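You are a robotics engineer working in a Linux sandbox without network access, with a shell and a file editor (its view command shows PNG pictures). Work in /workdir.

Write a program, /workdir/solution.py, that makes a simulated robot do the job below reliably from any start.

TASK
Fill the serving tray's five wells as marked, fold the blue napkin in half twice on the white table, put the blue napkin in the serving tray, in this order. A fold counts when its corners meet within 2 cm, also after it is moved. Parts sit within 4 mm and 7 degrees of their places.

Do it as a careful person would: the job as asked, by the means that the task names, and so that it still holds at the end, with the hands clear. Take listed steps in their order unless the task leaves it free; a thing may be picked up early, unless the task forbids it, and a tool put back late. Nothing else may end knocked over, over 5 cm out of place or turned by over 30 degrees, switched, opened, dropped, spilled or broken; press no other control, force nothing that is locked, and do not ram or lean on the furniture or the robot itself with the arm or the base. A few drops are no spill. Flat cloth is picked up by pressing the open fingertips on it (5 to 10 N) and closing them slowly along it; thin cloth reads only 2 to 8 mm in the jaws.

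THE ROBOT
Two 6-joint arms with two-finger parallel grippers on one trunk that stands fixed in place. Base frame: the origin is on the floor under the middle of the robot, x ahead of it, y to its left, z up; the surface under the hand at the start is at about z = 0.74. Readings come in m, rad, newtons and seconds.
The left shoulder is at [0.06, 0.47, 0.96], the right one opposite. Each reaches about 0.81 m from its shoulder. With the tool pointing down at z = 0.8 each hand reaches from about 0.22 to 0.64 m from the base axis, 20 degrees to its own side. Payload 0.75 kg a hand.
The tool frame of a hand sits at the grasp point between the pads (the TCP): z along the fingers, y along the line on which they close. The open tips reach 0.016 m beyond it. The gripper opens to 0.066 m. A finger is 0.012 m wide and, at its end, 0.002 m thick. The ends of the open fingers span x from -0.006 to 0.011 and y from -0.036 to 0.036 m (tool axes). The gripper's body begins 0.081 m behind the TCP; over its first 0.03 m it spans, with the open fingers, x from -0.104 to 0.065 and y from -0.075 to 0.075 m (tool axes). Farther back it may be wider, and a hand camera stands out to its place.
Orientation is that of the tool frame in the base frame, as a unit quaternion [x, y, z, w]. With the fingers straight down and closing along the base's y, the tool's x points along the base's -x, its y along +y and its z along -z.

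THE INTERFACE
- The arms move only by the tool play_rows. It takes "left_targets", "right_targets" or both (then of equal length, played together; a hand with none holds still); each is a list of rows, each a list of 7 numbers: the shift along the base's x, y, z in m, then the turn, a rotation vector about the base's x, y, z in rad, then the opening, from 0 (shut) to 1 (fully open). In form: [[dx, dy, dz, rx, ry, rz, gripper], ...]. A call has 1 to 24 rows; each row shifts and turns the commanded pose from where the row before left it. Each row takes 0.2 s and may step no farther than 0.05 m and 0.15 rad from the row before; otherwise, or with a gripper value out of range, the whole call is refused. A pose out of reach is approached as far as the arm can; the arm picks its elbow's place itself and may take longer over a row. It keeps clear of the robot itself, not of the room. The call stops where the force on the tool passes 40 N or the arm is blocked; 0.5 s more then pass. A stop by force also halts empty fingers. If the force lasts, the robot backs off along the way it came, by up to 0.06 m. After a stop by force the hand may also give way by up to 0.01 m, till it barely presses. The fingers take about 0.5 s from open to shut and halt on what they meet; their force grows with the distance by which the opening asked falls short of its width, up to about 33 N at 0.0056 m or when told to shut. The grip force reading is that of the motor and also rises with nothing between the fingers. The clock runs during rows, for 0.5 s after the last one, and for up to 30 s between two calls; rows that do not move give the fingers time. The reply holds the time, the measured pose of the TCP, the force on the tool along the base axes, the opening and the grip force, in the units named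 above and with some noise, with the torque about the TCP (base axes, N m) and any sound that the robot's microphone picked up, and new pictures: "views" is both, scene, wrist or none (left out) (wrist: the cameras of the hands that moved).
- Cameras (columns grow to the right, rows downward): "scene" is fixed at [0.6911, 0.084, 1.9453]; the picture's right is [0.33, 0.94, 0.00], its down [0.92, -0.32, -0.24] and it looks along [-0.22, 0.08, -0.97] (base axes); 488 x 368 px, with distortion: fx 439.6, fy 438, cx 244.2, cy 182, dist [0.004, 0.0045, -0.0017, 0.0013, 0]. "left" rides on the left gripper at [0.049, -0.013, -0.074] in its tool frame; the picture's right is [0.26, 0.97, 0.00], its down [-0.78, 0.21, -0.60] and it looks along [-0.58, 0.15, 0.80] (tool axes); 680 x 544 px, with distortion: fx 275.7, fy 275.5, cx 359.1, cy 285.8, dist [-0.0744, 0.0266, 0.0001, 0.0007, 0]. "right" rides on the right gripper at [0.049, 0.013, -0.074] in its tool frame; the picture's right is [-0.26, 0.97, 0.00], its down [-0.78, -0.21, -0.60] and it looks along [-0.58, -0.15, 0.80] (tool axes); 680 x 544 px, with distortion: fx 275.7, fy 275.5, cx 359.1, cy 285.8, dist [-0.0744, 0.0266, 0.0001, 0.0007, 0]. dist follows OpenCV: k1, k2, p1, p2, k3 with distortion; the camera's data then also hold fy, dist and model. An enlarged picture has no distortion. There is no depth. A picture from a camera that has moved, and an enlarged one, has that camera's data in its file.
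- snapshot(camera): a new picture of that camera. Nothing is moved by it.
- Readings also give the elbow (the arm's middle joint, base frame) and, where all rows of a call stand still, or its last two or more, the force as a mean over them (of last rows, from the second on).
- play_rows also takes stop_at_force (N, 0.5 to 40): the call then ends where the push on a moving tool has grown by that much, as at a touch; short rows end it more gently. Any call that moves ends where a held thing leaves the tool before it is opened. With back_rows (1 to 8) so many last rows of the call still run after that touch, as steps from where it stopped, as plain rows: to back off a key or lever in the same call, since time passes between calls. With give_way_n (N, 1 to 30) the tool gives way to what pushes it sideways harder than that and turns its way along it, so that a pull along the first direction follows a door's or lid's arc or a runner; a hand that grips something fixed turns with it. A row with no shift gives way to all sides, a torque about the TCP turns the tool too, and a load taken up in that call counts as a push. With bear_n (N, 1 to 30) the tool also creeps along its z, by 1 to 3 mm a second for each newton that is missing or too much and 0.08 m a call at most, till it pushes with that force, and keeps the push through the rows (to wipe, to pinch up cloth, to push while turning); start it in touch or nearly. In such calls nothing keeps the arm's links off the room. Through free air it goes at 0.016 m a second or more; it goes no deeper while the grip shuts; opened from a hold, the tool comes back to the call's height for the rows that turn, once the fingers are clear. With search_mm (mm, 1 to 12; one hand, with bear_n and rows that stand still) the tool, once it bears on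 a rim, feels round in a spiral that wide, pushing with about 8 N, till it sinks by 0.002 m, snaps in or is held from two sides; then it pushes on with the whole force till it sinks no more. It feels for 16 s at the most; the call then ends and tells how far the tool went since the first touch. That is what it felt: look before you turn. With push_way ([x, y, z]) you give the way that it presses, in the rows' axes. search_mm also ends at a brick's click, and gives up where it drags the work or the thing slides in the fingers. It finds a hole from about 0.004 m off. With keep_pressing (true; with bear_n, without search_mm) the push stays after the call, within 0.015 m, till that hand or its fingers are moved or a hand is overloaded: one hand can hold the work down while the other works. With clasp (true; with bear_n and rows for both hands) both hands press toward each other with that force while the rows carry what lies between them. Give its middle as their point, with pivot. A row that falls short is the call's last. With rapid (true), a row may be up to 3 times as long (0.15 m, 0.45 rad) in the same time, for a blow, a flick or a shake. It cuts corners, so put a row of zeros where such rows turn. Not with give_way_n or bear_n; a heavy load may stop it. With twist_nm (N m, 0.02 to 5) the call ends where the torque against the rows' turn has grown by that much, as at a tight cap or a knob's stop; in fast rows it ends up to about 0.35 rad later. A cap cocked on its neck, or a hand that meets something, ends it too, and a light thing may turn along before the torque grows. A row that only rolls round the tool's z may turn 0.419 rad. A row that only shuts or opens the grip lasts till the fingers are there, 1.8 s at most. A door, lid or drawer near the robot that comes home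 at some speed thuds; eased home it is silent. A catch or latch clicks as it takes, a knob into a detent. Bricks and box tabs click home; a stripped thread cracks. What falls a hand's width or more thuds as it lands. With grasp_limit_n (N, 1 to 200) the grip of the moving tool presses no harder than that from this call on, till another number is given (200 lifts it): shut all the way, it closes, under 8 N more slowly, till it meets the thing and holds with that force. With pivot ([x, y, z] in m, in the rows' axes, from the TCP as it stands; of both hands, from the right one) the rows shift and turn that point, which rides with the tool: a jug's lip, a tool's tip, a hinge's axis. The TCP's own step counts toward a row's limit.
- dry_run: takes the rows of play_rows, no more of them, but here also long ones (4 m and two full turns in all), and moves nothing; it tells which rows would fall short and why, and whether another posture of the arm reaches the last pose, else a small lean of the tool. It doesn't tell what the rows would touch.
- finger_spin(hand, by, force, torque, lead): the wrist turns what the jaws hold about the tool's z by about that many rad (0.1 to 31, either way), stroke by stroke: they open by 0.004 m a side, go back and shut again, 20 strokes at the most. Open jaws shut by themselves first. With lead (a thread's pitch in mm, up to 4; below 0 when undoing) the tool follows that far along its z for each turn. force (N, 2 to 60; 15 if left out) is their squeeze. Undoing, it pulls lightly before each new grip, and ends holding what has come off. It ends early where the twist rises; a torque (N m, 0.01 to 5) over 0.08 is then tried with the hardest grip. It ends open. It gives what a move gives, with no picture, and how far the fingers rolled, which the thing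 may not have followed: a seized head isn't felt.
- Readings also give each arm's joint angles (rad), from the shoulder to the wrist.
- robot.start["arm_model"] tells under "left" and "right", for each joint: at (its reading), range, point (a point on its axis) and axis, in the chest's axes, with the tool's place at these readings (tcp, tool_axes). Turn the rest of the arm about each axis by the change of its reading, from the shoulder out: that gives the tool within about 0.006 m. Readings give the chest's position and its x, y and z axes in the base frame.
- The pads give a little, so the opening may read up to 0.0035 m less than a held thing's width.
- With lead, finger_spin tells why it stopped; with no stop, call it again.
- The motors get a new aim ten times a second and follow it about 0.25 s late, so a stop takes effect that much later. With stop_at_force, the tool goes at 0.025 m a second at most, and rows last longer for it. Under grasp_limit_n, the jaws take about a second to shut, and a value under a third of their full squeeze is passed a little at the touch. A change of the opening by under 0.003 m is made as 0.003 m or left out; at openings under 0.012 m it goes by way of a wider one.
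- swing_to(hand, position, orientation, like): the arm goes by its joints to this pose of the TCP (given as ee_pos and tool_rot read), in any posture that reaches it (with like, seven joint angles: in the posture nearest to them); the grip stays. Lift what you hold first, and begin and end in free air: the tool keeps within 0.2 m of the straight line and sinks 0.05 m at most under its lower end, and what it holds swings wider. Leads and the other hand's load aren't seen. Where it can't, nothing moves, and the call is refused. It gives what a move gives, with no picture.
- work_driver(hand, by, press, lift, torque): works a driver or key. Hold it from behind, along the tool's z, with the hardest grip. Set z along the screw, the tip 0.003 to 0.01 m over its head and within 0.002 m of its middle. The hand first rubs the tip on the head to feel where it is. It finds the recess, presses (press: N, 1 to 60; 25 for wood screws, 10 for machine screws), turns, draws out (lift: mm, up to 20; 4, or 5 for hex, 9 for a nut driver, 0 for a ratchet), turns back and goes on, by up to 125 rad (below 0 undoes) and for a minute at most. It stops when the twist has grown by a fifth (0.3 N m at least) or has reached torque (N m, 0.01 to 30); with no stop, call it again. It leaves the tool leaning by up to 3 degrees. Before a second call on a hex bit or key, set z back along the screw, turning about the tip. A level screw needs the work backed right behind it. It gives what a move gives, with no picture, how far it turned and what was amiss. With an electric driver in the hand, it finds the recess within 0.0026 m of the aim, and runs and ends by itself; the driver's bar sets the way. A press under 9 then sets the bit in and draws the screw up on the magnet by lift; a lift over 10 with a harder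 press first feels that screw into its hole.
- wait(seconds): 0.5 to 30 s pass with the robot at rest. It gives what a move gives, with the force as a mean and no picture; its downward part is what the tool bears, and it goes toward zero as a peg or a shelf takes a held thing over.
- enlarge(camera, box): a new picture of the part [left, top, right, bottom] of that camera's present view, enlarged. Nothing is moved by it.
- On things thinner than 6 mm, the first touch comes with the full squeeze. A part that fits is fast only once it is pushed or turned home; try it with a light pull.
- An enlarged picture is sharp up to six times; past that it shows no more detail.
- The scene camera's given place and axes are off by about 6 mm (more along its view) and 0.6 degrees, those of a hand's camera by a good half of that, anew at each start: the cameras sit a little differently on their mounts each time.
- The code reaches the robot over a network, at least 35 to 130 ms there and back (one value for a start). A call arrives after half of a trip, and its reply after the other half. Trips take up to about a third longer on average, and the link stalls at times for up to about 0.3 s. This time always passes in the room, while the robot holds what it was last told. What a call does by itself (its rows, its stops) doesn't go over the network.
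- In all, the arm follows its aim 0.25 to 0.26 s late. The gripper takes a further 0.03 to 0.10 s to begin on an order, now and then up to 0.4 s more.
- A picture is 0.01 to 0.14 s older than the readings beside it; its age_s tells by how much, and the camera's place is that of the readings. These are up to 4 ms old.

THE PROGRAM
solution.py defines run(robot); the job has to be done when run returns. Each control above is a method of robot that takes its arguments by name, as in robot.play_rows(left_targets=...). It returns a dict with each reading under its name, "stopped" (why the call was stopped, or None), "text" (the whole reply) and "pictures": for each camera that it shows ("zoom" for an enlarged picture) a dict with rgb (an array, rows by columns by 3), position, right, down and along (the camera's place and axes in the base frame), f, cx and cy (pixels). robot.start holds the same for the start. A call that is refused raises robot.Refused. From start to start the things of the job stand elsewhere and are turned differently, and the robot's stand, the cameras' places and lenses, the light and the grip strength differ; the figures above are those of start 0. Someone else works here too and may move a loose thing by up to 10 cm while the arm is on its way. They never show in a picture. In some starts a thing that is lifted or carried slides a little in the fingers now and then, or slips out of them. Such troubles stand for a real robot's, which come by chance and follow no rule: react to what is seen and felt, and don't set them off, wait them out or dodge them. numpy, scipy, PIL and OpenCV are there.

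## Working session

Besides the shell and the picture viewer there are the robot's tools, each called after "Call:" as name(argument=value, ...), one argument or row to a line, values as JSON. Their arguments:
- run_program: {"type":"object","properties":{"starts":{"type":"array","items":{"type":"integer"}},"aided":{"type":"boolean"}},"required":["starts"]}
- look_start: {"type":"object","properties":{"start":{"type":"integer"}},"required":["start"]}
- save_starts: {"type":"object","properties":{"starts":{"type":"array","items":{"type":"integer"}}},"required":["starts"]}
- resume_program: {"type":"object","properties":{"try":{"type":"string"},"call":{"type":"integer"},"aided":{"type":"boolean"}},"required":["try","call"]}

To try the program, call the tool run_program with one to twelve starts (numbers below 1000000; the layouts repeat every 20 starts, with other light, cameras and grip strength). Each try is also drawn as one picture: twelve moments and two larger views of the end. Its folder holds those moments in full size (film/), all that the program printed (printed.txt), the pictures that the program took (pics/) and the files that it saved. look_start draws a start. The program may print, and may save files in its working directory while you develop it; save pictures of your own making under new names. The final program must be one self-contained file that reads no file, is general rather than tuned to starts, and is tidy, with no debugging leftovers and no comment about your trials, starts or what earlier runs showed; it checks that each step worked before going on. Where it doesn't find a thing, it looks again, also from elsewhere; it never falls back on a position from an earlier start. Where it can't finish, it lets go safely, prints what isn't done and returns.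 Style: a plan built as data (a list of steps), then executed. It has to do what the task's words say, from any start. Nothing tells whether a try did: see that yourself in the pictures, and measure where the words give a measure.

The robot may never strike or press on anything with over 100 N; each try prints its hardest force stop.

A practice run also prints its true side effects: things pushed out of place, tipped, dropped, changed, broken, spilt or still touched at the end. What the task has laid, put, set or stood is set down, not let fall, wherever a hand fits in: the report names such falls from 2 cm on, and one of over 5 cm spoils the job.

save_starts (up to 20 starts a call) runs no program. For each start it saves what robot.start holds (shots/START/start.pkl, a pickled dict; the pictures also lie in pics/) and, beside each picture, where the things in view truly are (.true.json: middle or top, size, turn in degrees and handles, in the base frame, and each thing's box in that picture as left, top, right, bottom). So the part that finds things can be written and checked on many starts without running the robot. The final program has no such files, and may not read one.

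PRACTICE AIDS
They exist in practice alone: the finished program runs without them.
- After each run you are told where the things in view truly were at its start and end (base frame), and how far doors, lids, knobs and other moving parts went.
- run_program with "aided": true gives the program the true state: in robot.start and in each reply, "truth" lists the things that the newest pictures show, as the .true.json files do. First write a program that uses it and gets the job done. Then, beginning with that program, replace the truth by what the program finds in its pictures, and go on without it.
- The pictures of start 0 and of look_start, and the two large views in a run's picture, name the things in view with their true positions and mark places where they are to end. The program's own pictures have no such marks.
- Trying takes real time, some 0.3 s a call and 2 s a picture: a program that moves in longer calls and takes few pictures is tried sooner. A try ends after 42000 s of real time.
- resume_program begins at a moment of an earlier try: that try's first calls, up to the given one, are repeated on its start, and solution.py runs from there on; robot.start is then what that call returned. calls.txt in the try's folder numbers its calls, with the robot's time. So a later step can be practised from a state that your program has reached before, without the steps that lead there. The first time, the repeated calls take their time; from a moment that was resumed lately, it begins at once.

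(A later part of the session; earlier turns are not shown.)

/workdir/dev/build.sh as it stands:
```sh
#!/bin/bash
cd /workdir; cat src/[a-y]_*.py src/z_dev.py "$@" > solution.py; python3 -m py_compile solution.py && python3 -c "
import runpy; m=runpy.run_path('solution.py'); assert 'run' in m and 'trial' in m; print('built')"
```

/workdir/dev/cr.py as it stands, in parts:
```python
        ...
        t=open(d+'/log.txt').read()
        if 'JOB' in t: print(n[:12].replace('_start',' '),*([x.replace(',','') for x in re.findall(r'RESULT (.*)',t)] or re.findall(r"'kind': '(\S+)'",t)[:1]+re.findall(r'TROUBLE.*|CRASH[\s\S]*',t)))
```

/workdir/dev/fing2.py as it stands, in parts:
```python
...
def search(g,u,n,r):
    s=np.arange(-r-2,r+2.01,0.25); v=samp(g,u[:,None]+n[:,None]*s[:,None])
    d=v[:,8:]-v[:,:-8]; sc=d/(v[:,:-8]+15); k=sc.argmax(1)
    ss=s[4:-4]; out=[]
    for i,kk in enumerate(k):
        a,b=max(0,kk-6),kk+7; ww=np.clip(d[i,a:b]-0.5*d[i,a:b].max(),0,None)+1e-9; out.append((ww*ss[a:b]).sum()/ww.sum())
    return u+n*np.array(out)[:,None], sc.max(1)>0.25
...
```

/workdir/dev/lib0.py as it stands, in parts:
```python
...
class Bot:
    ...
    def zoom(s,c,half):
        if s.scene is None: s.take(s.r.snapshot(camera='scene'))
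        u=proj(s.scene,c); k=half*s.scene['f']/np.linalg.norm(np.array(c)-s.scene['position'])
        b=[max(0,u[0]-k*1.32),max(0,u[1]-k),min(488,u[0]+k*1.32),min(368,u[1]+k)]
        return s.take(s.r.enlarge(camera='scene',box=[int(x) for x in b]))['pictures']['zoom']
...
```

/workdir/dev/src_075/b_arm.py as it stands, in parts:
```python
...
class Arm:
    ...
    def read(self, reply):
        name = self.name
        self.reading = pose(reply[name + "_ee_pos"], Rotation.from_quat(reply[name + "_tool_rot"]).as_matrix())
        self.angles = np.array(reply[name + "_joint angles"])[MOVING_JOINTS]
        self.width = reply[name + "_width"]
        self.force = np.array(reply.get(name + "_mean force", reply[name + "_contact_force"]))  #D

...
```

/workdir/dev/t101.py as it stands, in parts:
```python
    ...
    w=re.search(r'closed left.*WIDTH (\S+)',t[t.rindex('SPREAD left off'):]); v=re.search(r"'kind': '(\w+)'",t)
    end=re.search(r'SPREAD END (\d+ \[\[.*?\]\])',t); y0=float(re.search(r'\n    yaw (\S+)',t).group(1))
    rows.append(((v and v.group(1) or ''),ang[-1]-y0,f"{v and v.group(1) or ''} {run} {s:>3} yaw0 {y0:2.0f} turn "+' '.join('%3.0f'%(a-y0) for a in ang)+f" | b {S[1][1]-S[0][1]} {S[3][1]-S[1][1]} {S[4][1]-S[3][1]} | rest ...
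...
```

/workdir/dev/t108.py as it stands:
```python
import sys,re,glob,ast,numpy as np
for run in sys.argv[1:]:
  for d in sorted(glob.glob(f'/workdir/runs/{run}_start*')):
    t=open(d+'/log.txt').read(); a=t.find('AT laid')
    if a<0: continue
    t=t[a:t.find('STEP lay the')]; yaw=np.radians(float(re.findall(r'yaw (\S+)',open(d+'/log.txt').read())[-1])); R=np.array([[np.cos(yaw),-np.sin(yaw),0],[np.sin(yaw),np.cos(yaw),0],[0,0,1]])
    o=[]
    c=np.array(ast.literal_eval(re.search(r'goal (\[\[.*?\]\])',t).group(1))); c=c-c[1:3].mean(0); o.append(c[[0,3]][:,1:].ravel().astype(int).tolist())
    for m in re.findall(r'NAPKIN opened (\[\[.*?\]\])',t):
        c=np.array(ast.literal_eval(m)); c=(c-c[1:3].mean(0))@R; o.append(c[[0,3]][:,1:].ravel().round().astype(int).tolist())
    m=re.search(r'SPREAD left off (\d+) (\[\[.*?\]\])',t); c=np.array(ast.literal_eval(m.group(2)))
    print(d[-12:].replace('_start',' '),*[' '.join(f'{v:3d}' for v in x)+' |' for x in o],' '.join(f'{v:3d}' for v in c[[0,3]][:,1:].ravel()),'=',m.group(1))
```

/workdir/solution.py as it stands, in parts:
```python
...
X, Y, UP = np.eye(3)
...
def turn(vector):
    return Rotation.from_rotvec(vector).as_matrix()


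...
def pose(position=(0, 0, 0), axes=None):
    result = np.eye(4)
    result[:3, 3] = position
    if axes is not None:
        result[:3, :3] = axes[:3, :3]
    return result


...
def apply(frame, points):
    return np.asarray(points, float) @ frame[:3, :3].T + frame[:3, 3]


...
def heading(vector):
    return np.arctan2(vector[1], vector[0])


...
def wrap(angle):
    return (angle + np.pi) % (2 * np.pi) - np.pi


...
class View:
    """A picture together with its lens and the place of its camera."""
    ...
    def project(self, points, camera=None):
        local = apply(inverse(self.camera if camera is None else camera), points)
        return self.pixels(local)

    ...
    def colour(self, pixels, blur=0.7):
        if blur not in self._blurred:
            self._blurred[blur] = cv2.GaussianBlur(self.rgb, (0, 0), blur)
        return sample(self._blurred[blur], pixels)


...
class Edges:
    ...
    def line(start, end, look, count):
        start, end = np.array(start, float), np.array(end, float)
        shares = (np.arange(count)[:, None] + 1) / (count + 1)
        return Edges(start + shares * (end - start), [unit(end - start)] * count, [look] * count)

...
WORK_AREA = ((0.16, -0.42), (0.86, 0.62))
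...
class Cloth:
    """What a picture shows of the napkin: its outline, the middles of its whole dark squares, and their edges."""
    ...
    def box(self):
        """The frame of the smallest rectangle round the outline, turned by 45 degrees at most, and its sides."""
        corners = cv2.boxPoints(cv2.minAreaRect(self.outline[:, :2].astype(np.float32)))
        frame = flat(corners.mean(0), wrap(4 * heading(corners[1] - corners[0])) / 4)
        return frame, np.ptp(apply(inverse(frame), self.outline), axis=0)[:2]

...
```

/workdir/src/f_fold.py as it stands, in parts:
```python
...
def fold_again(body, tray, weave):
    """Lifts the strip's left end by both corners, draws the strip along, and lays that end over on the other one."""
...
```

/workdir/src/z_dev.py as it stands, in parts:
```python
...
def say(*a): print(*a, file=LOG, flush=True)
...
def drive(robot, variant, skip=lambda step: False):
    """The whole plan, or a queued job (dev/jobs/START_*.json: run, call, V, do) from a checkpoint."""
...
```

```bash
cd /workdir && cat dev/cq.py; cat dev/e33.py; ls dev/jobs | tail -3; grep -h "^STEP fold the napkin in half again" runs/083_start3{45,54,57}/log.txt runs/077_start328/log.txt runs/076_start305/log.txt; sed -n '/AT laid/,/left off/p' runs/083_start345/log.txt | grep '^\[' | cut -c1-200; sed -n '/AT laid/,/left off/p' runs/083_start351/log.txt | grep '^\[' | cut -c1-200
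```

```text
"""queue carry jobs: cq.py RUN_START,... variant ..."""
import sys, json, time, re
for a in sys.argv[1].split(','):
    run,s=a.split('_'); call=int(re.findall(r'STEP lay the napkin in the tray (\d+)',open(f'/workdir/runs/{run}_start{s}/log.txt').read())[-1]); print(f'{run}_start{s}',call,'x',len(sys.argv[2:]))
    for name in sys.argv[2:]:
        V={'kind':name}
        for o in name.split('+'): k,_,x=o.partition('='); V[k]=float(x) if x else 1
        json.dump({'run':run,'call':call,'V':V,'do':'carry_trial'},open(f'/workdir/dev/jobs/{s}_{time.time():.4f}.json','w')); time.sleep(0.002)
_heights, _towing, _bay = towing_heights, towing, bay_frame
def towing_heights(tray, frames): return np.minimum(_heights(tray, frames), V.get("cap", 170) / 1e3)
def towing(start, end, sweep): return _towing(start, end, V.get("sweep", sweep * 1e3) / 1e3)
def bay_frame(tray): return pose(V.get("shift", 0) / 1e3 * tray.frame[:3, 0]) @ _bay(tray)
def carry_trial(body, tray, weave):
    say("STEP lay the (job)", V.get("kind")); lay_in_tray(body, tray); check_tray(body, tray)
def trial(robot): drive(robot, lambda s: {})
387_1798935395.4577.json.taken
387_1798935395.4599.json.taken
387_1798935395.4626.json.taken
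STEP fold the napkin in half again 100
STEP fold the napkin in half again 110
STEP fold the napkin in half again 136
STEP fold the napkin in half again 131
STEP fold the napkin in half again 207
[119] t=221.8 (664) | r [401.2 -88.2 778. ] e[ 0.9 -1.6 -3.4] F[ 4.  6. -6.] w43.7 
[120] t=223.8 (671) | r [403.2 -92.8 854.9] e[ 2.8 -6.1 -6.8] F[ 0.  0. -4.] w43.7 
[121] t=227.2 (681) | r [ 244.9 -509.8  993.1] e[ 4.7 -9.8 -6.8] F[-3.  1. -4.] w43.7 
[122] t=228.6 (687) | l [506.3 -29.4 783.5] e[ 3.9  3.3 -0.2] F[-10.   9.   4.] w45.6 
[123] t=231.1 (693) | l [510.5 -75.2 859.9] e[ 2.6  1.8 -3.1] F[-0.  2. -5.] w45.6 
[134] t=243.3 (701) | r [412.  -89.  778.3] e[ 1.8 -2.8 -2.8] F[ 4.  5. -6.] w44.2 
[135] t=245.1 (707) | r [413.1 -91.1 855.3] e[ 3.3 -4.6 -5.5] F[-0.  0. -4.] w44.2 
[136] t=248.6 (717) | r [ 244.6 -506.7  996.6] e[ 6.3 -7.7 -2.2] F[ 1.  2. -4.] w44.2 
[137] t=249.9 (722) | l [510.1 -33.6 780.9] e[ 0.7 -0.1 -0.4] F[-10.   9.   4.] w46.3 
[138] t=252.5 (724) | l [515.2 -76.7 857. ] e[ 1.9  0.5 -2.7] F[ 9. -7. -4.] w46.3 
```

```bash
cd /workdir && cat > dev/e35.py <<'E'
OFFS = {"old": WAY_OFF_CORNER,
        "A": ((0.005, -0.003), (0.013, -0.003), (0.021, 0.001), (0.03, 0.02), (0.04, 0.05), (0.045, 0.08)),
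        "B": ((0.008, 0.0), (0.016, 0.001), (0.025, 0.01), (0.035, 0.035), (0.045, 0.08)),
        "C": ((0.002, -0.005), (0.008, -0.005), (0.015, -0.004), (0.022, 0.002), (0.03, 0.02), (0.04, 0.05), (0.045, 0.08))}
def fold_trial(body, tray, weave):
    global WAY_OFF_CORNER, LAY_OVER
    WAY_OFF_CORNER = OFFS[V.get("off", "old")]
    low = V.get("low", 0) / 1e3
    LAY_OVER = LAY_OVER[:2] + ((LAY_OVER[2][0], (-0.002, 0.014 - low, -0.005, 0.014 + low)),)
    say("STEP fold again (job)", V.get("kind")); fold_again(body, tray, weave); say("STEP lay the")
def trial(robot): drive(robot, lambda s: {})
E
cat > dev/fq2.py <<'E'
"""queue second-fold jobs: fq2.py RUN_START,... variant ..."""
import sys, json, time, re, ast
for a in sys.argv[1].split(','):
    run,s=a.split('_'); T=open(f'/workdir/runs/{run}_start{s}/log.txt').read(); call=int(re.findall(r'STEP fold the napkin in half again (\d+)',T)[-1]); print(f'{run}_start{s}',call,'x',len(sys.argv[2:]))
    for name in sys.argv[2:]:
        V={'lead':0.0}; V.update(ast.literal_eval(re.search(r'VARIANT (.*)',T).group(1))); V['kind']=name
        for o in name.split('+'):
            k,_,x=o.partition('=')
            try: V[k]=float(x)
            except ValueError: V[k]=x
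        json.dump({'run':run,'call':call,'V':V,'do':'fold_trial'},open(f'/workdir/dev/jobs/{s}_{time.time():.4f}.json','w')); time.sleep(0.002)
E
ls dev/jobs/*.json 2>/dev/null; dev/build.sh dev/e35.py && python3 dev/fq2.py 083_345,083_354,083_357 off=A
```

```text
built
083_start345 100 x 1
083_start354 110 x 1
083_start357 136 x 1
```

Call:
resume_program(
  try="083_start345",
  call=100,
  aided=true,
)

```text
start 345: the program ran to its end; ended at 241 s after 28 calls; force stops 0; side effects: none; picture: runs/084_start345/film.png
truly, at the start (base frame, m): serving tray middle [0.476, 0.392, 0.756], turned 81.0 degrees; juice glass middle [0.499, 0.475, 0.786], turned 81.0 degrees; green dip pot middle [0.586, 0.416, 0.769], turned 81.0 degrees; yellow butter pot middle [0.57, 0.317, 0.767], turned 81.0 degrees; white salt shaker middle [0.471, 0.297, 0.773], turned 81.0 degrees; black pepper shaker middle [0.484, 0.381, 0.773], turned 81.0 degrees; blue napkin middle [0.479, -0.053, 0.74], its own corners [[0.296, 0.136, 0.741], [0.293, -0.227, 0.741], [0.653, -0.236, 0.741], [0.656, 0.127, 0.741]], 100% lying open; white table top [0.57, 0.13, 0.74], turned -90.0 degrees; serving tray top [0.517, 0.386, 0.746], turned 81.0 degrees
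truly, at the end (base frame, m): serving tray middle [0.476, 0.392, 0.756], turned 81.0 degrees; juice glass middle [0.331, 0.302, 0.798], turned 44.0 degrees; green dip pot middle [0.344, 0.369, 0.781], turned 44.0 degrees; yellow butter pot middle [0.352, 0.432, 0.779], turned 94.0 degrees; white salt shaker middle [0.36, 0.484, 0.785], turned 119.0 degrees; black pepper shaker middle [0.368, 0.53, 0.785], turned 106.0 degrees; blue napkin middle [0.453, -0.01, 0.744], its own corners [[0.565, -0.083, 0.741], [0.551, -0.063, 0.741], [0.553, -0.067, 0.742], [0.555, -0.084, 0.741]], 27% lying open; white table top [0.57, 0.13, 0.74], turned -90.0 degrees; serving tray top [0.517, 0.386, 0.746], turned 81.0 degrees; yellow screw cap middle [0.33, -0.493, 0.757], turned 0.0 degrees; blue screw cap middle [0.33, -0.558, 0.757], turned 0.0 degrees; red screw cap middle [0.33, -0.428, 0.757], turned 0.0 degrees; green screw cap middle [0.33, -0.623, 0.757], turned 0.0 degrees; white dripper middle [0.405, -0.549, 0.76], turned 0.0 degrees; white dripper middle [0.405, -0.453, 0.76], turned 0.0 degrees; dripper stand middle [0.405, -0.525, 0.748], turned -90.0 degrees
```

Call:
resume_program(
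  try="083_start354",
  call=110,
  aided=true,
)

```text
start 354: the program ran to its end; ended at 259 s after 28 calls; force stops 0; side effects: none; picture: runs/085_start354/film.png
truly, at the start (base frame, m): serving tray middle [0.528, 0.38, 0.756], turned -174.0 degrees; juice glass middle [0.442, 0.38, 0.786], turned -174.0 degrees; green dip pot middle [0.476, 0.48, 0.769], turned -174.0 degrees; yellow butter pot middle [0.576, 0.491, 0.767], turned -174.0 degrees; white salt shaker middle [0.621, 0.4, 0.773], turned -174.0 degrees; black pepper shaker middle [0.537, 0.391, 0.773], turned -174.0 degrees; blue napkin middle [0.434, -0.046, 0.74], its own corners [[0.232, 0.123, 0.741], [0.268, -0.239, 0.741], [0.627, -0.209, 0.741], [0.59, 0.152, 0.741]], 100% lying open; white table top [0.52, 0.13, 0.74], turned -90.0 degrees; serving tray top [0.523, 0.421, 0.746], turned -174.0 degrees
truly, at the end (base frame, m): serving tray middle [0.528, 0.38, 0.756], turned -174.0 degrees; juice glass middle [0.654, 0.265, 0.798], turned -173.0 degrees; green dip pot middle [0.583, 0.257, 0.781], turned 150.0 degrees; yellow butter pot middle [0.521, 0.25, 0.779], turned 163.0 degrees; white salt shaker middle [0.47, 0.245, 0.785], turned 161.0 degrees; black pepper shaker middle [0.423, 0.238, 0.785], turned 162.0 degrees; blue napkin middle [0.455, -0.015, 0.744], its own corners [[0.565, -0.085, 0.741], [0.556, -0.07, 0.741], [0.555, -0.075, 0.741], [0.555, -0.087, 0.741]], 26% lying open; white table top [0.52, 0.13, 0.74], turned -90.0 degrees; serving tray top [0.523, 0.421, 0.746], turned -174.0 degrees; yellow screw cap middle [0.28, -0.493, 0.757], turned 0.0 degrees; blue screw cap middle [0.28, -0.558, 0.757], turned 0.0 degrees;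 red screw cap middle [0.28, -0.428, 0.757], turned 0.0 degrees; white dripper middle [0.355, -0.501, 0.76], turned 0.0 degrees; white dripper middle [0.355, -0.453, 0.76], turned 0.0 degrees; white dripper middle [0.355, -0.549, 0.76], turned 0.0 degrees; green screw cap middle [0.28, -0.623, 0.757], turned 0.0 degrees
```

Call:
resume_program(
  try="083_start357",
  call=136,
  aided=true,
)

```text
start 357: the program ran to its end; ended at 315 s after 28 calls; force stops 0; side effects: none; picture: runs/086_start357/film.png
truly, at the start (base frame, m): serving tray middle [0.561, 0.351, 0.756], turned 78.0 degrees; juice glass middle [0.588, 0.432, 0.786], turned 78.0 degrees; green dip pot middle [0.672, 0.369, 0.769], turned 78.0 degrees; yellow butter pot middle [0.652, 0.271, 0.767], turned 78.0 degrees; white salt shaker middle [0.552, 0.256, 0.773], turned 78.0 degrees; black pepper shaker middle [0.569, 0.339, 0.773], turned 78.0 degrees; blue napkin middle [0.495, -0.02, 0.74], its own corners [[0.311, 0.169, 0.741], [0.309, -0.194, 0.741], [0.67, -0.203, 0.741], [0.672, 0.161, 0.741]], 100% lying open; white table top [0.57, 0.13, 0.74], turned -90.0 degrees; serving tray top [0.602, 0.343, 0.746], turned 78.0 degrees
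truly, at the end (base frame, m): serving tray middle [0.561, 0.351, 0.756], turned 78.0 degrees; juice glass middle [0.412, 0.268, 0.798], turned 54.0 degrees; green dip pot middle [0.427, 0.336, 0.781], turned 101.0 degrees; yellow butter pot middle [0.441, 0.397, 0.779], turned 93.0 degrees; white salt shaker middle [0.452, 0.448, 0.785], turned 103.0 degrees; black pepper shaker middle [0.462, 0.496, 0.785], turned 103.0 degrees; blue napkin middle [0.438, -0.017, 0.744], its own corners [[0.555, -0.081, 0.741], [0.542, -0.062, 0.741], [0.542, -0.066, 0.741], [0.545, -0.082, 0.741]], 27% lying open; white table top [0.57, 0.13, 0.74], turned -90.0 degrees; serving tray top [0.602, 0.343, 0.746], turned 78.0 degrees; yellow screw cap middle [0.33, -0.493, 0.757], turned 0.0 degrees; blue screw cap middle [0.33, -0.558, 0.757], turned 0.0 degrees; red screw cap middle [0.33, -0.428, 0.757], turned 0.0 degrees; green screw cap middle [0.33, -0.623, 0.757], turned 0.0 degrees; white dripper middle [0.405, -0.501, 0.76], turned 0.0 degrees; white dripper middle [0.405, -0.453, 0.76], turned 0.0 degrees; white dripper middle [0.405, -0.549, 0.76], turned 0.0 degrees
```

```bash
cd /workdir; ls runs | tail -4; python3 dev/t108.py 084 085 086
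```

```text
083_start407
084_start345
085_start354
086_start357
084 345  70  20  60  27 |  70  22  59  28 |  67  18  57  26 | -20   1 -19   1 = 25
085 354  73  23  63  30 |  72  23  63  30 |  74  13  57  25 | -14   1 -14   1 = 18
086 357  69  20  55  31 |  66  20  54  31 |  63  25  51  26 | -19   1 -18   1 = 23
```

```bash
cd /workdir && ls runs/084_start345/pics | grep png | tail -22 | tr '\n' ' '; ls runs/083_start351/pics | grep png | sed -n '/15[6-9]_\|16[0-6]_/p' | tr '\n' ' '; cat dev/mont.py
```

```text
137_right.png 138_left.png 138_right.png 139_left.png 139_right.png 140_scene.png 141_zoom.png 142_left.png 142_right.png 142_scene.png 143_left.png 143_right.png 143_scene.png 144_left.png 144_right.png 144_scene.png 145_right.png 146_right.png 148_left.png 149_left.png 154_scene.png 155_zoom.png 156_scene.png 157_zoom.png 158_left.png 158_right.png 158_scene.png 159_left.png 159_right.png 159_scene.png 160_left.png 160_right.png 160_scene.png 161_right.png 162_right.png 164_left.png 165_left.png import sys,cv2,numpy as np
cols,w=int(sys.argv[1]),int(sys.argv[2]); T=[]
for f in sys.argv[3:]:
    r,n=f.split('/'); im=cv2.imread(f'/workdir/runs/{r.replace("_","_start")}/pics/{n if "_" in n else n+"_zoom"}.png'); im=cv2.resize(im,(w,int(w*im.shape[0]/im.shape[1])),interpolation=cv2.INTER_AREA)
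    t=np.zeros((w,w,3),np.uint8); t[:min(w,im.shape[0])]=im[:w]; cv2.putText(t,f,(4,14),0,0.5,(0,0,255),1); T.append(t)
T+=[0*T[0]]*(-len(T)%cols); cv2.imwrite('/workdir/dev/t.png',np.vstack([np.hstack(T[i:i+cols]) for i in range(0,len(T),cols)]))
```

```bash
cd /workdir && python3 - <<'E'
import cv2,numpy as np
T=[]
for r,ns in (('084_start345',['143_left','144_left','144_right','145_right','146_right','148_left']),('083_start351',['159_left','160_left','160_right','161_right','162_right','164_left'])):
    for n in ns:
        im=cv2.imread(f'runs/{r}/pics/{n}.png'); im=cv2.resize(im[20:500,60:660],(400,320),interpolation=cv2.INTER_AREA); cv2.putText(im,r[-3:]+' '+n,(4,16),0,0.5,(0,0,255),1); T.append(im)
cv2.imwrite('dev/t.png',np.vstack([np.hstack(T[i:i+3]) for i in range(0,12,3)]))
E
```

```text
(no output)
```

View /workdir/dev/t.png

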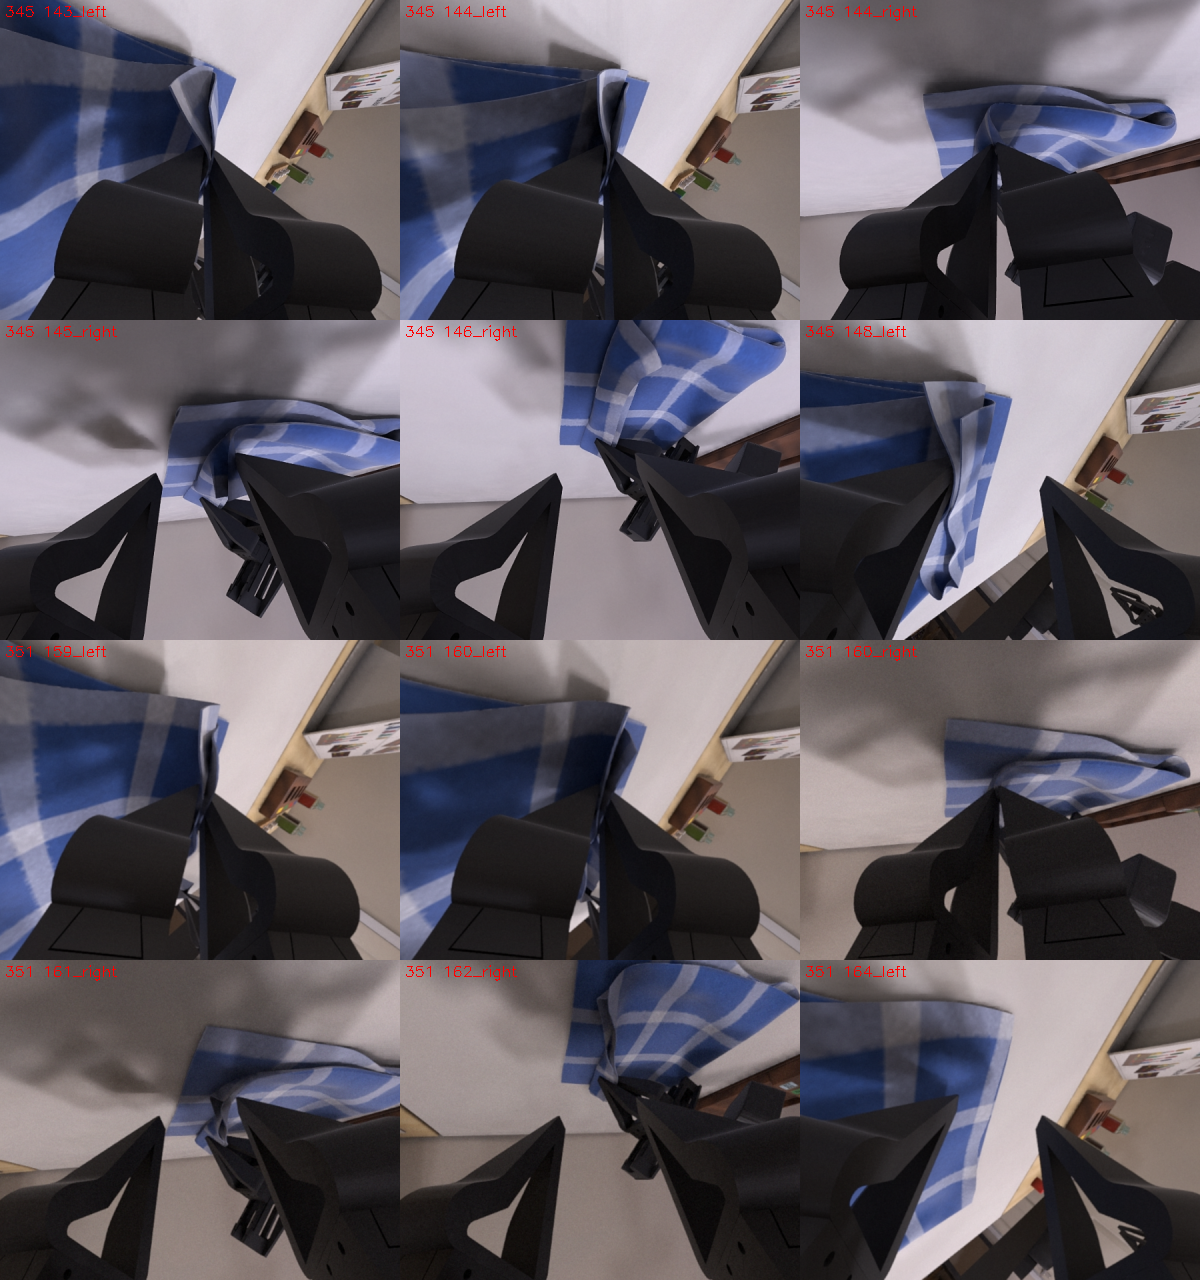

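```bash
cd /workdir && cat > dev/e35.py <<'E'
OFFS = {"old": WAY_OFF_CORNER, "up": ((0, 0.03), (0, 0.08)),
        "A": ((0.005, -0.003), (0.013, -0.003), (0.021, 0.001), (0.03, 0.02), (0.04, 0.05), (0.045, 0.08)),
        "R": ((0.01, -0.002), (0.022, -0.002), (0.034, 0.004), (0.044, 0.025), (0.048, 0.07))}
_let_go = let_go
def let_go(body, arm, outward, opening, way_off=OFFS["up"]):
    if opening == 0.044: way_off = OFFS[V.get("roff", "up")]
    if opening == 0.046: way_off = OFFS[V.get("off", "old")]
    _let_go(body, arm, outward, opening, way_off)
def fold_trial(body, tray, weave):
    global LAY_OVER
    low, rlow = V.get("low", 0) / 1e3, V.get("rlow", 0) / 1e3
    LAY_OVER = LAY_OVER[:2] + ((LAY_OVER[2][0], (-0.002, 0.014 - low, -0.005, 0.014 + low - rlow)),)
    say("STEP fold again (job)", V.get("kind")); fold_again(body, tray, weave); say("STEP lay the")
def trial(robot): drive(robot, lambda s: {})
E
dev/build.sh dev/e35.py && python3 dev/fq2.py 083_345,083_357 roff=R lead=0 low=4+rlow=10
```

```text
built
083_start345 100 x 3
083_start357 136 x 3
```

Call:
resume_program(
  try="083_start345",
  call=100,
  aided=true,
)

```text
start 345: the program ran to its end; ended at 241 s after 28 calls; force stops 0; side effects: none; picture: runs/087_start345/film.png
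truly, at the start (base frame, m): serving tray middle [0.476, 0.392, 0.756], turned 81.0 degrees; juice glass middle [0.499, 0.475, 0.786], turned 81.0 degrees; green dip pot middle [0.586, 0.416, 0.769], turned 81.0 degrees; yellow butter pot middle [0.57, 0.317, 0.767], turned 81.0 degrees; white salt shaker middle [0.471, 0.297, 0.773], turned 81.0 degrees; black pepper shaker middle [0.484, 0.381, 0.773], turned 81.0 degrees; blue napkin middle [0.479, -0.053, 0.74], its own corners [[0.296, 0.136, 0.741], [0.293, -0.227, 0.741], [0.653, -0.236, 0.741], [0.656, 0.127, 0.741]], 100% lying open; white table top [0.57, 0.13, 0.74], turned -90.0 degrees; serving tray top [0.517, 0.386, 0.746], turned 81.0 degrees
truly, at the end (base frame, m): serving tray middle [0.476, 0.392, 0.756], turned 81.0 degrees; juice glass middle [0.331, 0.302, 0.798], turned 44.0 degrees; green dip pot middle [0.344, 0.369, 0.781], turned 44.0 degrees; yellow butter pot middle [0.352, 0.432, 0.779], turned 94.0 degrees; white salt shaker middle [0.36, 0.484, 0.785], turned 119.0 degrees; black pepper shaker middle [0.368, 0.53, 0.785], turned 106.0 degrees; blue napkin middle [0.456, -0.014, 0.744], its own corners [[0.572, -0.078, 0.741], [0.557, -0.063, 0.741], [0.559, -0.067, 0.742], [0.561, -0.082, 0.741]], 27% lying open; white table top [0.57, 0.13, 0.74], turned -90.0 degrees; serving tray top [0.517, 0.386, 0.746], turned 81.0 degrees; yellow screw cap middle [0.33, -0.493, 0.757], turned 0.0 degrees; blue screw cap middle [0.33, -0.558, 0.757], turned 0.0 degrees; red screw cap middle [0.33, -0.428, 0.757], turned 0.0 degrees; green screw cap middle [0.33, -0.623, 0.757], turned 0.0 degrees; white dripper middle [0.405, -0.549, 0.76], turned 0.0 degrees; white dripper middle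 [0.405, -0.453, 0.76], turned 0.0 degrees; dripper stand middle [0.405, -0.525, 0.748], turned -90.0 degrees
```

Call:
resume_program(
  try="083_start345",
  call=100,
  aided=true,
)

```text
start 345: the program ran to its end; ended at 241 s after 28 calls; force stops 0; side effects: none; picture: runs/088_start345/film.png
truly, at the start (base frame, m): serving tray middle [0.476, 0.392, 0.756], turned 81.0 degrees; juice glass middle [0.499, 0.475, 0.786], turned 81.0 degrees; green dip pot middle [0.586, 0.416, 0.769], turned 81.0 degrees; yellow butter pot middle [0.57, 0.317, 0.767], turned 81.0 degrees; white salt shaker middle [0.471, 0.297, 0.773], turned 81.0 degrees; black pepper shaker middle [0.484, 0.381, 0.773], turned 81.0 degrees; blue napkin middle [0.479, -0.053, 0.74], its own corners [[0.296, 0.136, 0.741], [0.293, -0.227, 0.741], [0.653, -0.236, 0.741], [0.656, 0.127, 0.741]], 100% lying open; white table top [0.57, 0.13, 0.74], turned -90.0 degrees; serving tray top [0.517, 0.386, 0.746], turned 81.0 degrees
truly, at the end (base frame, m): serving tray middle [0.476, 0.392, 0.756], turned 81.0 degrees; juice glass middle [0.331, 0.302, 0.798], turned 44.0 degrees; green dip pot middle [0.344, 0.369, 0.781], turned 44.0 degrees; yellow butter pot middle [0.352, 0.432, 0.779], turned 94.0 degrees; white salt shaker middle [0.36, 0.484, 0.785], turned 119.0 degrees; black pepper shaker middle [0.368, 0.53, 0.785], turned 106.0 degrees; blue napkin middle [0.453, -0.001, 0.744], its own corners [[0.563, -0.057, 0.742], [0.558, -0.059, 0.741], [0.56, -0.063, 0.741], [0.554, -0.061, 0.743]], 27% lying open; white table top [0.57, 0.13, 0.74], turned -90.0 degrees; serving tray top [0.517, 0.386, 0.746], turned 81.0 degrees; yellow screw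 cap middle [0.33, -0.493, 0.757], turned 0.0 degrees; blue screw cap middle [0.33, -0.558, 0.757], turned 0.0 degrees; red screw cap middle [0.33, -0.428, 0.757], turned 0.0 degrees; green screw cap middle [0.33, -0.623, 0.757], turned 0.0 degrees; white dripper middle [0.405, -0.549, 0.76], turned 0.0 degrees; white dripper middle [0.405, -0.453, 0.76], turned 0.0 degrees; dripper stand middle [0.405, -0.525, 0.748], turned -90.0 degrees
```

Call:
resume_program(
  try="083_start345",
  call=100,
  aided=true,
)

```text
start 345: the program ran to its end; ended at 241 s after 28 calls; force stops 0; side effects: none; picture: runs/089_start345/film.png
truly, at the start (base frame, m): serving tray middle [0.476, 0.392, 0.756], turned 81.0 degrees; juice glass middle [0.499, 0.475, 0.786], turned 81.0 degrees; green dip pot middle [0.586, 0.416, 0.769], turned 81.0 degrees; yellow butter pot middle [0.57, 0.317, 0.767], turned 81.0 degrees; white salt shaker middle [0.471, 0.297, 0.773], turned 81.0 degrees; black pepper shaker middle [0.484, 0.381, 0.773], turned 81.0 degrees; blue napkin middle [0.479, -0.053, 0.74], its own corners [[0.296, 0.136, 0.741], [0.293, -0.227, 0.741], [0.653, -0.236, 0.741], [0.656, 0.127, 0.741]], 100% lying open; white table top [0.57, 0.13, 0.74], turned -90.0 degrees; serving tray top [0.517, 0.386, 0.746], turned 81.0 degrees
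truly, at the end (base frame, m): serving tray middle [0.476, 0.392, 0.756], turned 81.0 degrees; juice glass middle [0.331, 0.302, 0.798], turned 44.0 degrees; green dip pot middle [0.344, 0.369, 0.781], turned 44.0 degrees; yellow butter pot middle [0.352, 0.432, 0.779], turned 94.0 degrees; white salt shaker middle [0.36, 0.484, 0.785], turned 119.0 degrees; black pepper shaker middle [0.368, 0.53, 0.785], turned 106.0 degrees; blue napkin middle [0.454, 0.003, 0.744], its own corners [[0.568, -0.054, 0.752], [0.555, -0.053, 0.741], [0.557, -0.057, 0.742], [0.559, -0.059, 0.746]], 26% lying open; white table top [0.57, 0.13, 0.74], turned -90.0 degrees; serving tray top [0.517, 0.386, 0.746], turned 81.0 degrees; yellow screw cap middle [0.33, -0.493, 0.757], turned 0.0 degrees; blue screw cap middle [0.33, -0.558, 0.757], turned 0.0 degrees; red screw cap middle [0.33, -0.428, 0.757], turned 0.0 degrees; green screw cap middle [0.33, -0.623, 0.757], turned 0.0 degrees; white dripper middle [0.405, -0.549, 0.76], turned 0.0 degrees; white dripper middle [0.405, -0.453, 0.76], turned 0.0 degrees; dripper stand middle [0.405, -0.525, 0.748], turned -90.0 degrees
```

Call:
resume_program(
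  try="083_start357",
  call=136,
  aided=true,
)

```text
start 357: the program ran to its end; ended at 316 s after 28 calls; force stops 0; side effects: none; picture: runs/090_start357/film.png
truly, at the start (base frame, m): serving tray middle [0.561, 0.351, 0.756], turned 78.0 degrees; juice glass middle [0.588, 0.432, 0.786], turned 78.0 degrees; green dip pot middle [0.672, 0.369, 0.769], turned 78.0 degrees; yellow butter pot middle [0.652, 0.271, 0.767], turned 78.0 degrees; white salt shaker middle [0.552, 0.256, 0.773], turned 78.0 degrees; black pepper shaker middle [0.569, 0.339, 0.773], turned 78.0 degrees; blue napkin middle [0.495, -0.02, 0.74], its own corners [[0.311, 0.169, 0.741], [0.309, -0.194, 0.741], [0.67, -0.203, 0.741], [0.672, 0.161, 0.741]], 100% lying open; white table top [0.57, 0.13, 0.74], turned -90.0 degrees; serving tray top [0.602, 0.343, 0.746], turned 78.0 degrees
truly, at the end (base frame, m): serving tray middle [0.561, 0.351, 0.756], turned 78.0 degrees; juice glass middle [0.412, 0.268, 0.798], turned 54.0 degrees; green dip pot middle [0.427, 0.336, 0.781], turned 101.0 degrees; yellow butter pot middle [0.441, 0.397, 0.779], turned 93.0 degrees; white salt shaker middle [0.452, 0.448, 0.785], turned 103.0 degrees; black pepper shaker middle [0.462, 0.496, 0.785], turned 103.0 degrees; blue napkin middle [0.457, 0.002, 0.744], its own corners [[0.563, -0.067, 0.742], [0.554, -0.066, 0.741], [0.554, -0.07, 0.741], [0.554, -0.069, 0.742]], 27% lying open; white table top [0.57, 0.13, 0.74], turned -90.0 degrees; serving tray top [0.602, 0.343, 0.746], turned 78.0 degrees; yellow screw cap middle [0.33, -0.493, 0.757], turned 0.0 degrees; blue screw cap middle [0.33, -0.558, 0.757], turned 0.0 degrees; red screw cap middle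 [0.33, -0.428, 0.757], turned 0.0 degrees; green screw cap middle [0.33, -0.623, 0.757], turned 0.0 degrees; white dripper middle [0.405, -0.501, 0.76], turned 0.0 degrees; white dripper middle [0.405, -0.453, 0.76], turned 0.0 degrees; white dripper middle [0.405, -0.549, 0.76], turned 0.0 degrees
```

Call:
resume_program(
  try="083_start357",
  call=136,
  aided=true,
)

```text
start 357: the program ran to its end; ended at 315 s after 28 calls; force stops 0; side effects: none; picture: runs/091_start357/film.png
truly, at the start (base frame, m): serving tray middle [0.561, 0.351, 0.756], turned 78.0 degrees; juice glass middle [0.588, 0.432, 0.786], turned 78.0 degrees; green dip pot middle [0.672, 0.369, 0.769], turned 78.0 degrees; yellow butter pot middle [0.652, 0.271, 0.767], turned 78.0 degrees; white salt shaker middle [0.552, 0.256, 0.773], turned 78.0 degrees; black pepper shaker middle [0.569, 0.339, 0.773], turned 78.0 degrees; blue napkin middle [0.495, -0.02, 0.74], its own corners [[0.311, 0.169, 0.741], [0.309, -0.194, 0.741], [0.67, -0.203, 0.741], [0.672, 0.161, 0.741]], 100% lying open; white table top [0.57, 0.13, 0.74], turned -90.0 degrees; serving tray top [0.602, 0.343, 0.746], turned 78.0 degrees
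truly, at the end (base frame, m): serving tray middle [0.561, 0.351, 0.756], turned 78.0 degrees; juice glass middle [0.412, 0.268, 0.798], turned 54.0 degrees; green dip pot middle [0.427, 0.336, 0.781], turned 101.0 degrees; yellow butter pot middle [0.441, 0.397, 0.779], turned 93.0 degrees; white salt shaker middle [0.452, 0.448, 0.785], turned 103.0 degrees; black pepper shaker middle [0.462, 0.496, 0.785], turned 103.0 degrees; blue napkin middle [0.444, -0.001, 0.744], its own corners [[0.556, -0.06, 0.742], [0.549, -0.057, 0.741], [0.549, -0.061, 0.741], [0.547, -0.062, 0.742]], 26% lying open; white table top [0.57, 0.13, 0.74], turned -90.0 degrees; serving tray top [0.602, 0.343, 0.746], turned 78.0 degrees; yellow screw cap middle [0.33, -0.493, 0.757], turned 0.0 degrees; blue screw cap middle [0.33, -0.558, 0.757], turned 0.0 degrees; red screw cap middle [0.33, -0.428, 0.757], turned 0.0 degrees; green screw cap middle [0.33, -0.623, 0.757], turned 0.0 degrees; white dripper middle [0.405, -0.501, 0.76], turned 0.0 degrees; white dripper middle [0.405, -0.453, 0.76], turned 0.0 degrees; white dripper middle [0.405, -0.549, 0.76], turned 0.0 degrees
```

Call:
resume_program(
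  try="083_start357",
  call=136,
  aided=true,
)

```text
start 357: the program ran to its end; ended at 316 s after 28 calls; force stops 0; side effects: none; picture: runs/092_start357/film.png
truly, at the start (base frame, m): serving tray middle [0.561, 0.351, 0.756], turned 78.0 degrees; juice glass middle [0.588, 0.432, 0.786], turned 78.0 degrees; green dip pot middle [0.672, 0.369, 0.769], turned 78.0 degrees; yellow butter pot middle [0.652, 0.271, 0.767], turned 78.0 degrees; white salt shaker middle [0.552, 0.256, 0.773], turned 78.0 degrees; black pepper shaker middle [0.569, 0.339, 0.773], turned 78.0 degrees; blue napkin middle [0.495, -0.02, 0.74], its own corners [[0.311, 0.169, 0.741], [0.309, -0.194, 0.741], [0.67, -0.203, 0.741], [0.672, 0.161, 0.741]], 100% lying open; white table top [0.57, 0.13, 0.74], turned -90.0 degrees; serving tray top [0.602, 0.343, 0.746], turned 78.0 degrees
truly, at the end (base frame, m): serving tray middle [0.561, 0.351, 0.756], turned 78.0 degrees; juice glass middle [0.412, 0.268, 0.798], turned 54.0 degrees; green dip pot middle [0.427, 0.336, 0.781], turned 101.0 degrees; yellow butter pot middle [0.441, 0.397, 0.779], turned 93.0 degrees; white salt shaker middle [0.452, 0.448, 0.785], turned 103.0 degrees; black pepper shaker middle [0.462, 0.496, 0.785], turned 103.0 degrees; blue napkin middle [0.448, -0.014, 0.743], its own corners [[0.567, -0.076, 0.741], [0.552, -0.061, 0.741], [0.551, -0.065, 0.741], [0.555, -0.079, 0.741]], 27% lying open; white table top [0.57, 0.13, 0.74], turned -90.0 degrees; serving tray top [0.602, 0.343, 0.746], turned 78.0 degrees; yellow screw cap middle [0.33, -0.493, 0.757], turned 0.0 degrees; blue screw cap middle [0.33, -0.558, 0.757], turned 0.0 degrees; red screw cap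 middle [0.33, -0.428, 0.757], turned 0.0 degrees; green screw cap middle [0.33, -0.623, 0.757], turned 0.0 degrees; white dripper middle [0.405, -0.501, 0.76], turned 0.0 degrees; white dripper middle [0.405, -0.453, 0.76], turned 0.0 degrees; white dripper middle [0.405, -0.549, 0.76], turned 0.0 degrees
```

```bash
cd /workdir; python3 dev/t108.py 087 088 089 090 091 092; grep -h "job)" runs/0{87,88,89,90,91,92}_*/log.txt
```

```text
087 345  74  19  61  28 |  71  22  61  28 |  64  30 -18   0 | -15   1 -17   1 = 21
088 345  66  24  55  31 |  65  24  54  32 |   3   1   1   2 |   3   2   1   3 = 10
089 345  65  18  48  29 |  63  18  47  30 |  -1  10  -4   4 |  -1  12  -4   6 = 17
090 357  64  29  54  33 |  62  30  53  33 |   0   1  -1   1 |   0   2  -1   2 = 10
091 357  70  19  53  33 |  69  18  52  32 |  -2   1  -3   1 |  -2   2  -3   2 = 9
092 357  71  18  60  26 |  70  18  59  26 |  68  21  55  19 | -15   1 -17   1 = 21
STEP fold again (job) roff=R
STEP fold again (job) lead=0
STEP fold again (job) low=4+rlow=10
STEP fold again (job) roff=R
STEP fold again (job) lead=0
STEP fold again (job) low=4+rlow=10
```

```bash
cd /workdir && cat dev/t110.py; python3 dev/t110.py 077_320 077_323 077_324 077_326 077_330 077_334 && python3 -c "
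import cv2; print(cv2.imread('dev/t.png').shape)"; ls -la dev/t.png dev/t2.png
```

```text
"""plan views of the stack before the carry and at the end, turned so that the closed corner is top left; 1.5 px per mm, ticks 10 mm"""
import sys,re,glob,cv2,json,runpy,numpy as np,ast
m=runpy.run_path('/workdir/solution.py'); globals().update({k:v for k,v in m.items() if not k.startswith('__')})
def load(f):
    j=json.load(open(f[:-3]+'json')); j['rgb']=cv2.imread(f)[...,::-1]; return View(j)
T=[]
for a in sys.argv[1:]:
    d='/workdir/runs/'+a.replace('_','_start'); t=open(d+'/log.txt').read(); Z=sorted(glob.glob(d+'/pics/*zoom.png')); col=[]
    for f,tag,h in ((Z[-3],'left off',0.747),(Z[-1],'END',0.753)):
        v=load(f); c=Cloth(v,h,WORK_AREA); fr,_=c.box(); at=np.array(ast.literal_eval(re.findall('SPREAD '+tag+r'.* at (\[.*?\])',t)[-1]))/1e3
        k=round(wrap(heading(at-fr[:2,3])+np.pi/4-heading(fr[:3,0]))/(np.pi/2)); fr=fr@pose(axes=turn(UP*k*np.pi/2))
        ys,xs=np.mgrid[0:120,0:330]/1.5e3; P=apply(fr,np.stack([xs-0.11,-0.035-ys,0*xs+h-0.74],-1)); im=v.colour(v.project(P),0.5); im=np.clip(im*235/np.percentile(im,97),0,255).astype(np.uint8)[...,::-1].copy()
        for y in range(0,120,15): cv2.line(im,(0,y),(8,y),(0,0,255),1)
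        cv2.putText(im,a+' '+tag,(100,14),0,0.45,(0,255,255),1); col.append(im)
    T.append(np.vstack(col+[np.zeros((6,330,3),np.uint8)]))
T+=[0*T[0]]*(-len(T)%4); cv2.imwrite('/workdir/dev/t.png',np.vstack([np.hstack(T[i:i+4]) for i in range(0,len(T),4)]))
(492, 1320, 3)
-rw-r--r-- 1 agent agent  579159 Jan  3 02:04 dev/t.png
-rw-r--r-- 1 agent agent 1059597 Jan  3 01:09 dev/t2.png
```

View /workdir/dev/t.png

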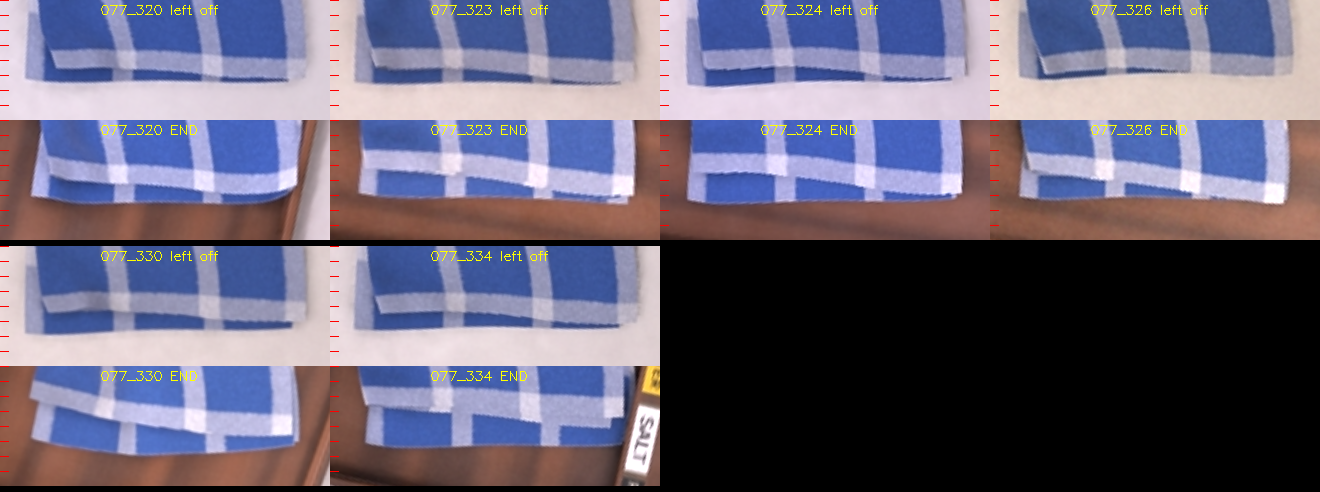

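```bash
cd /workdir && cat > dev/t112.py <<'E'
"""plan views of the whole stack at rest (last zoom of a fold job, or the one before the carry); 1.3 px per mm"""
import sys,re,glob,cv2,json,runpy,numpy as np,ast
m=runpy.run_path('/workdir/solution.py'); globals().update({k:v for k,v in m.items() if not k.startswith('__')})
def load(f):
    j=json.load(open(f[:-3]+'json')); j['rgb']=cv2.imread(f)[...,::-1]; return View(j)
T=[]
for a in sys.argv[1:]:
    a,_,end=a.partition(':'); d='/workdir/runs/'+a.replace('_','_start'); t=open(d+'/log.txt').read(); Z=sorted(glob.glob(d+'/pics/*zoom.png'))
    f,tag,h=(Z[-1],'END',0.753) if end else (Z[-3 if 'SPREAD END' in t else -1],'left off',0.747)
    v=load(f); c=Cloth(v,h,WORK_AREA); fr,_=c.box(); at=np.array(ast.literal_eval(re.findall('SPREAD '+tag+r'.* at (\[.*?\])',t)[-1]))/1e3
    k=round(wrap(heading(at-fr[:2,3])+np.pi/4-heading(fr[:3,0]))/(np.pi/2)); fr=fr@pose(axes=turn(UP*k*np.pi/2))
    ys,xs=np.mgrid[0:286,0:286]/1.3e3; P=apply(fr,np.stack([xs-0.11,0.11-ys,0*xs+h-0.74],-1)); im=v.colour(v.project(P),0.5); im=np.clip(im*235/np.percentile(im,97),0,255).astype(np.uint8)[...,::-1].copy()
    for y in range(0,286,13): cv2.line(im,(0,y),(6,y),(0,0,255),1)
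    k=re.findall(r'job\) (\S+)',t) or re.findall(r"'kind': '(\S+)'",t) or ['']
    cv2.putText(im,a+' '+k[0]+' '+end,(30,12),0,0.45,(0,0,255),1); T.append(im)
T+=[0*T[0]]*(-len(T)%4); cv2.imwrite('/workdir/dev/t.png',np.vstack([np.hstack(T[i:i+4]) for i in range(0,len(T),4)]))
E
python3 dev/t112.py 083_345 087_345 088_345 089_345 083_357 090_357 091_357 092_357 083_351 083_349 083_352 083_356
```

```text
(no output)
```

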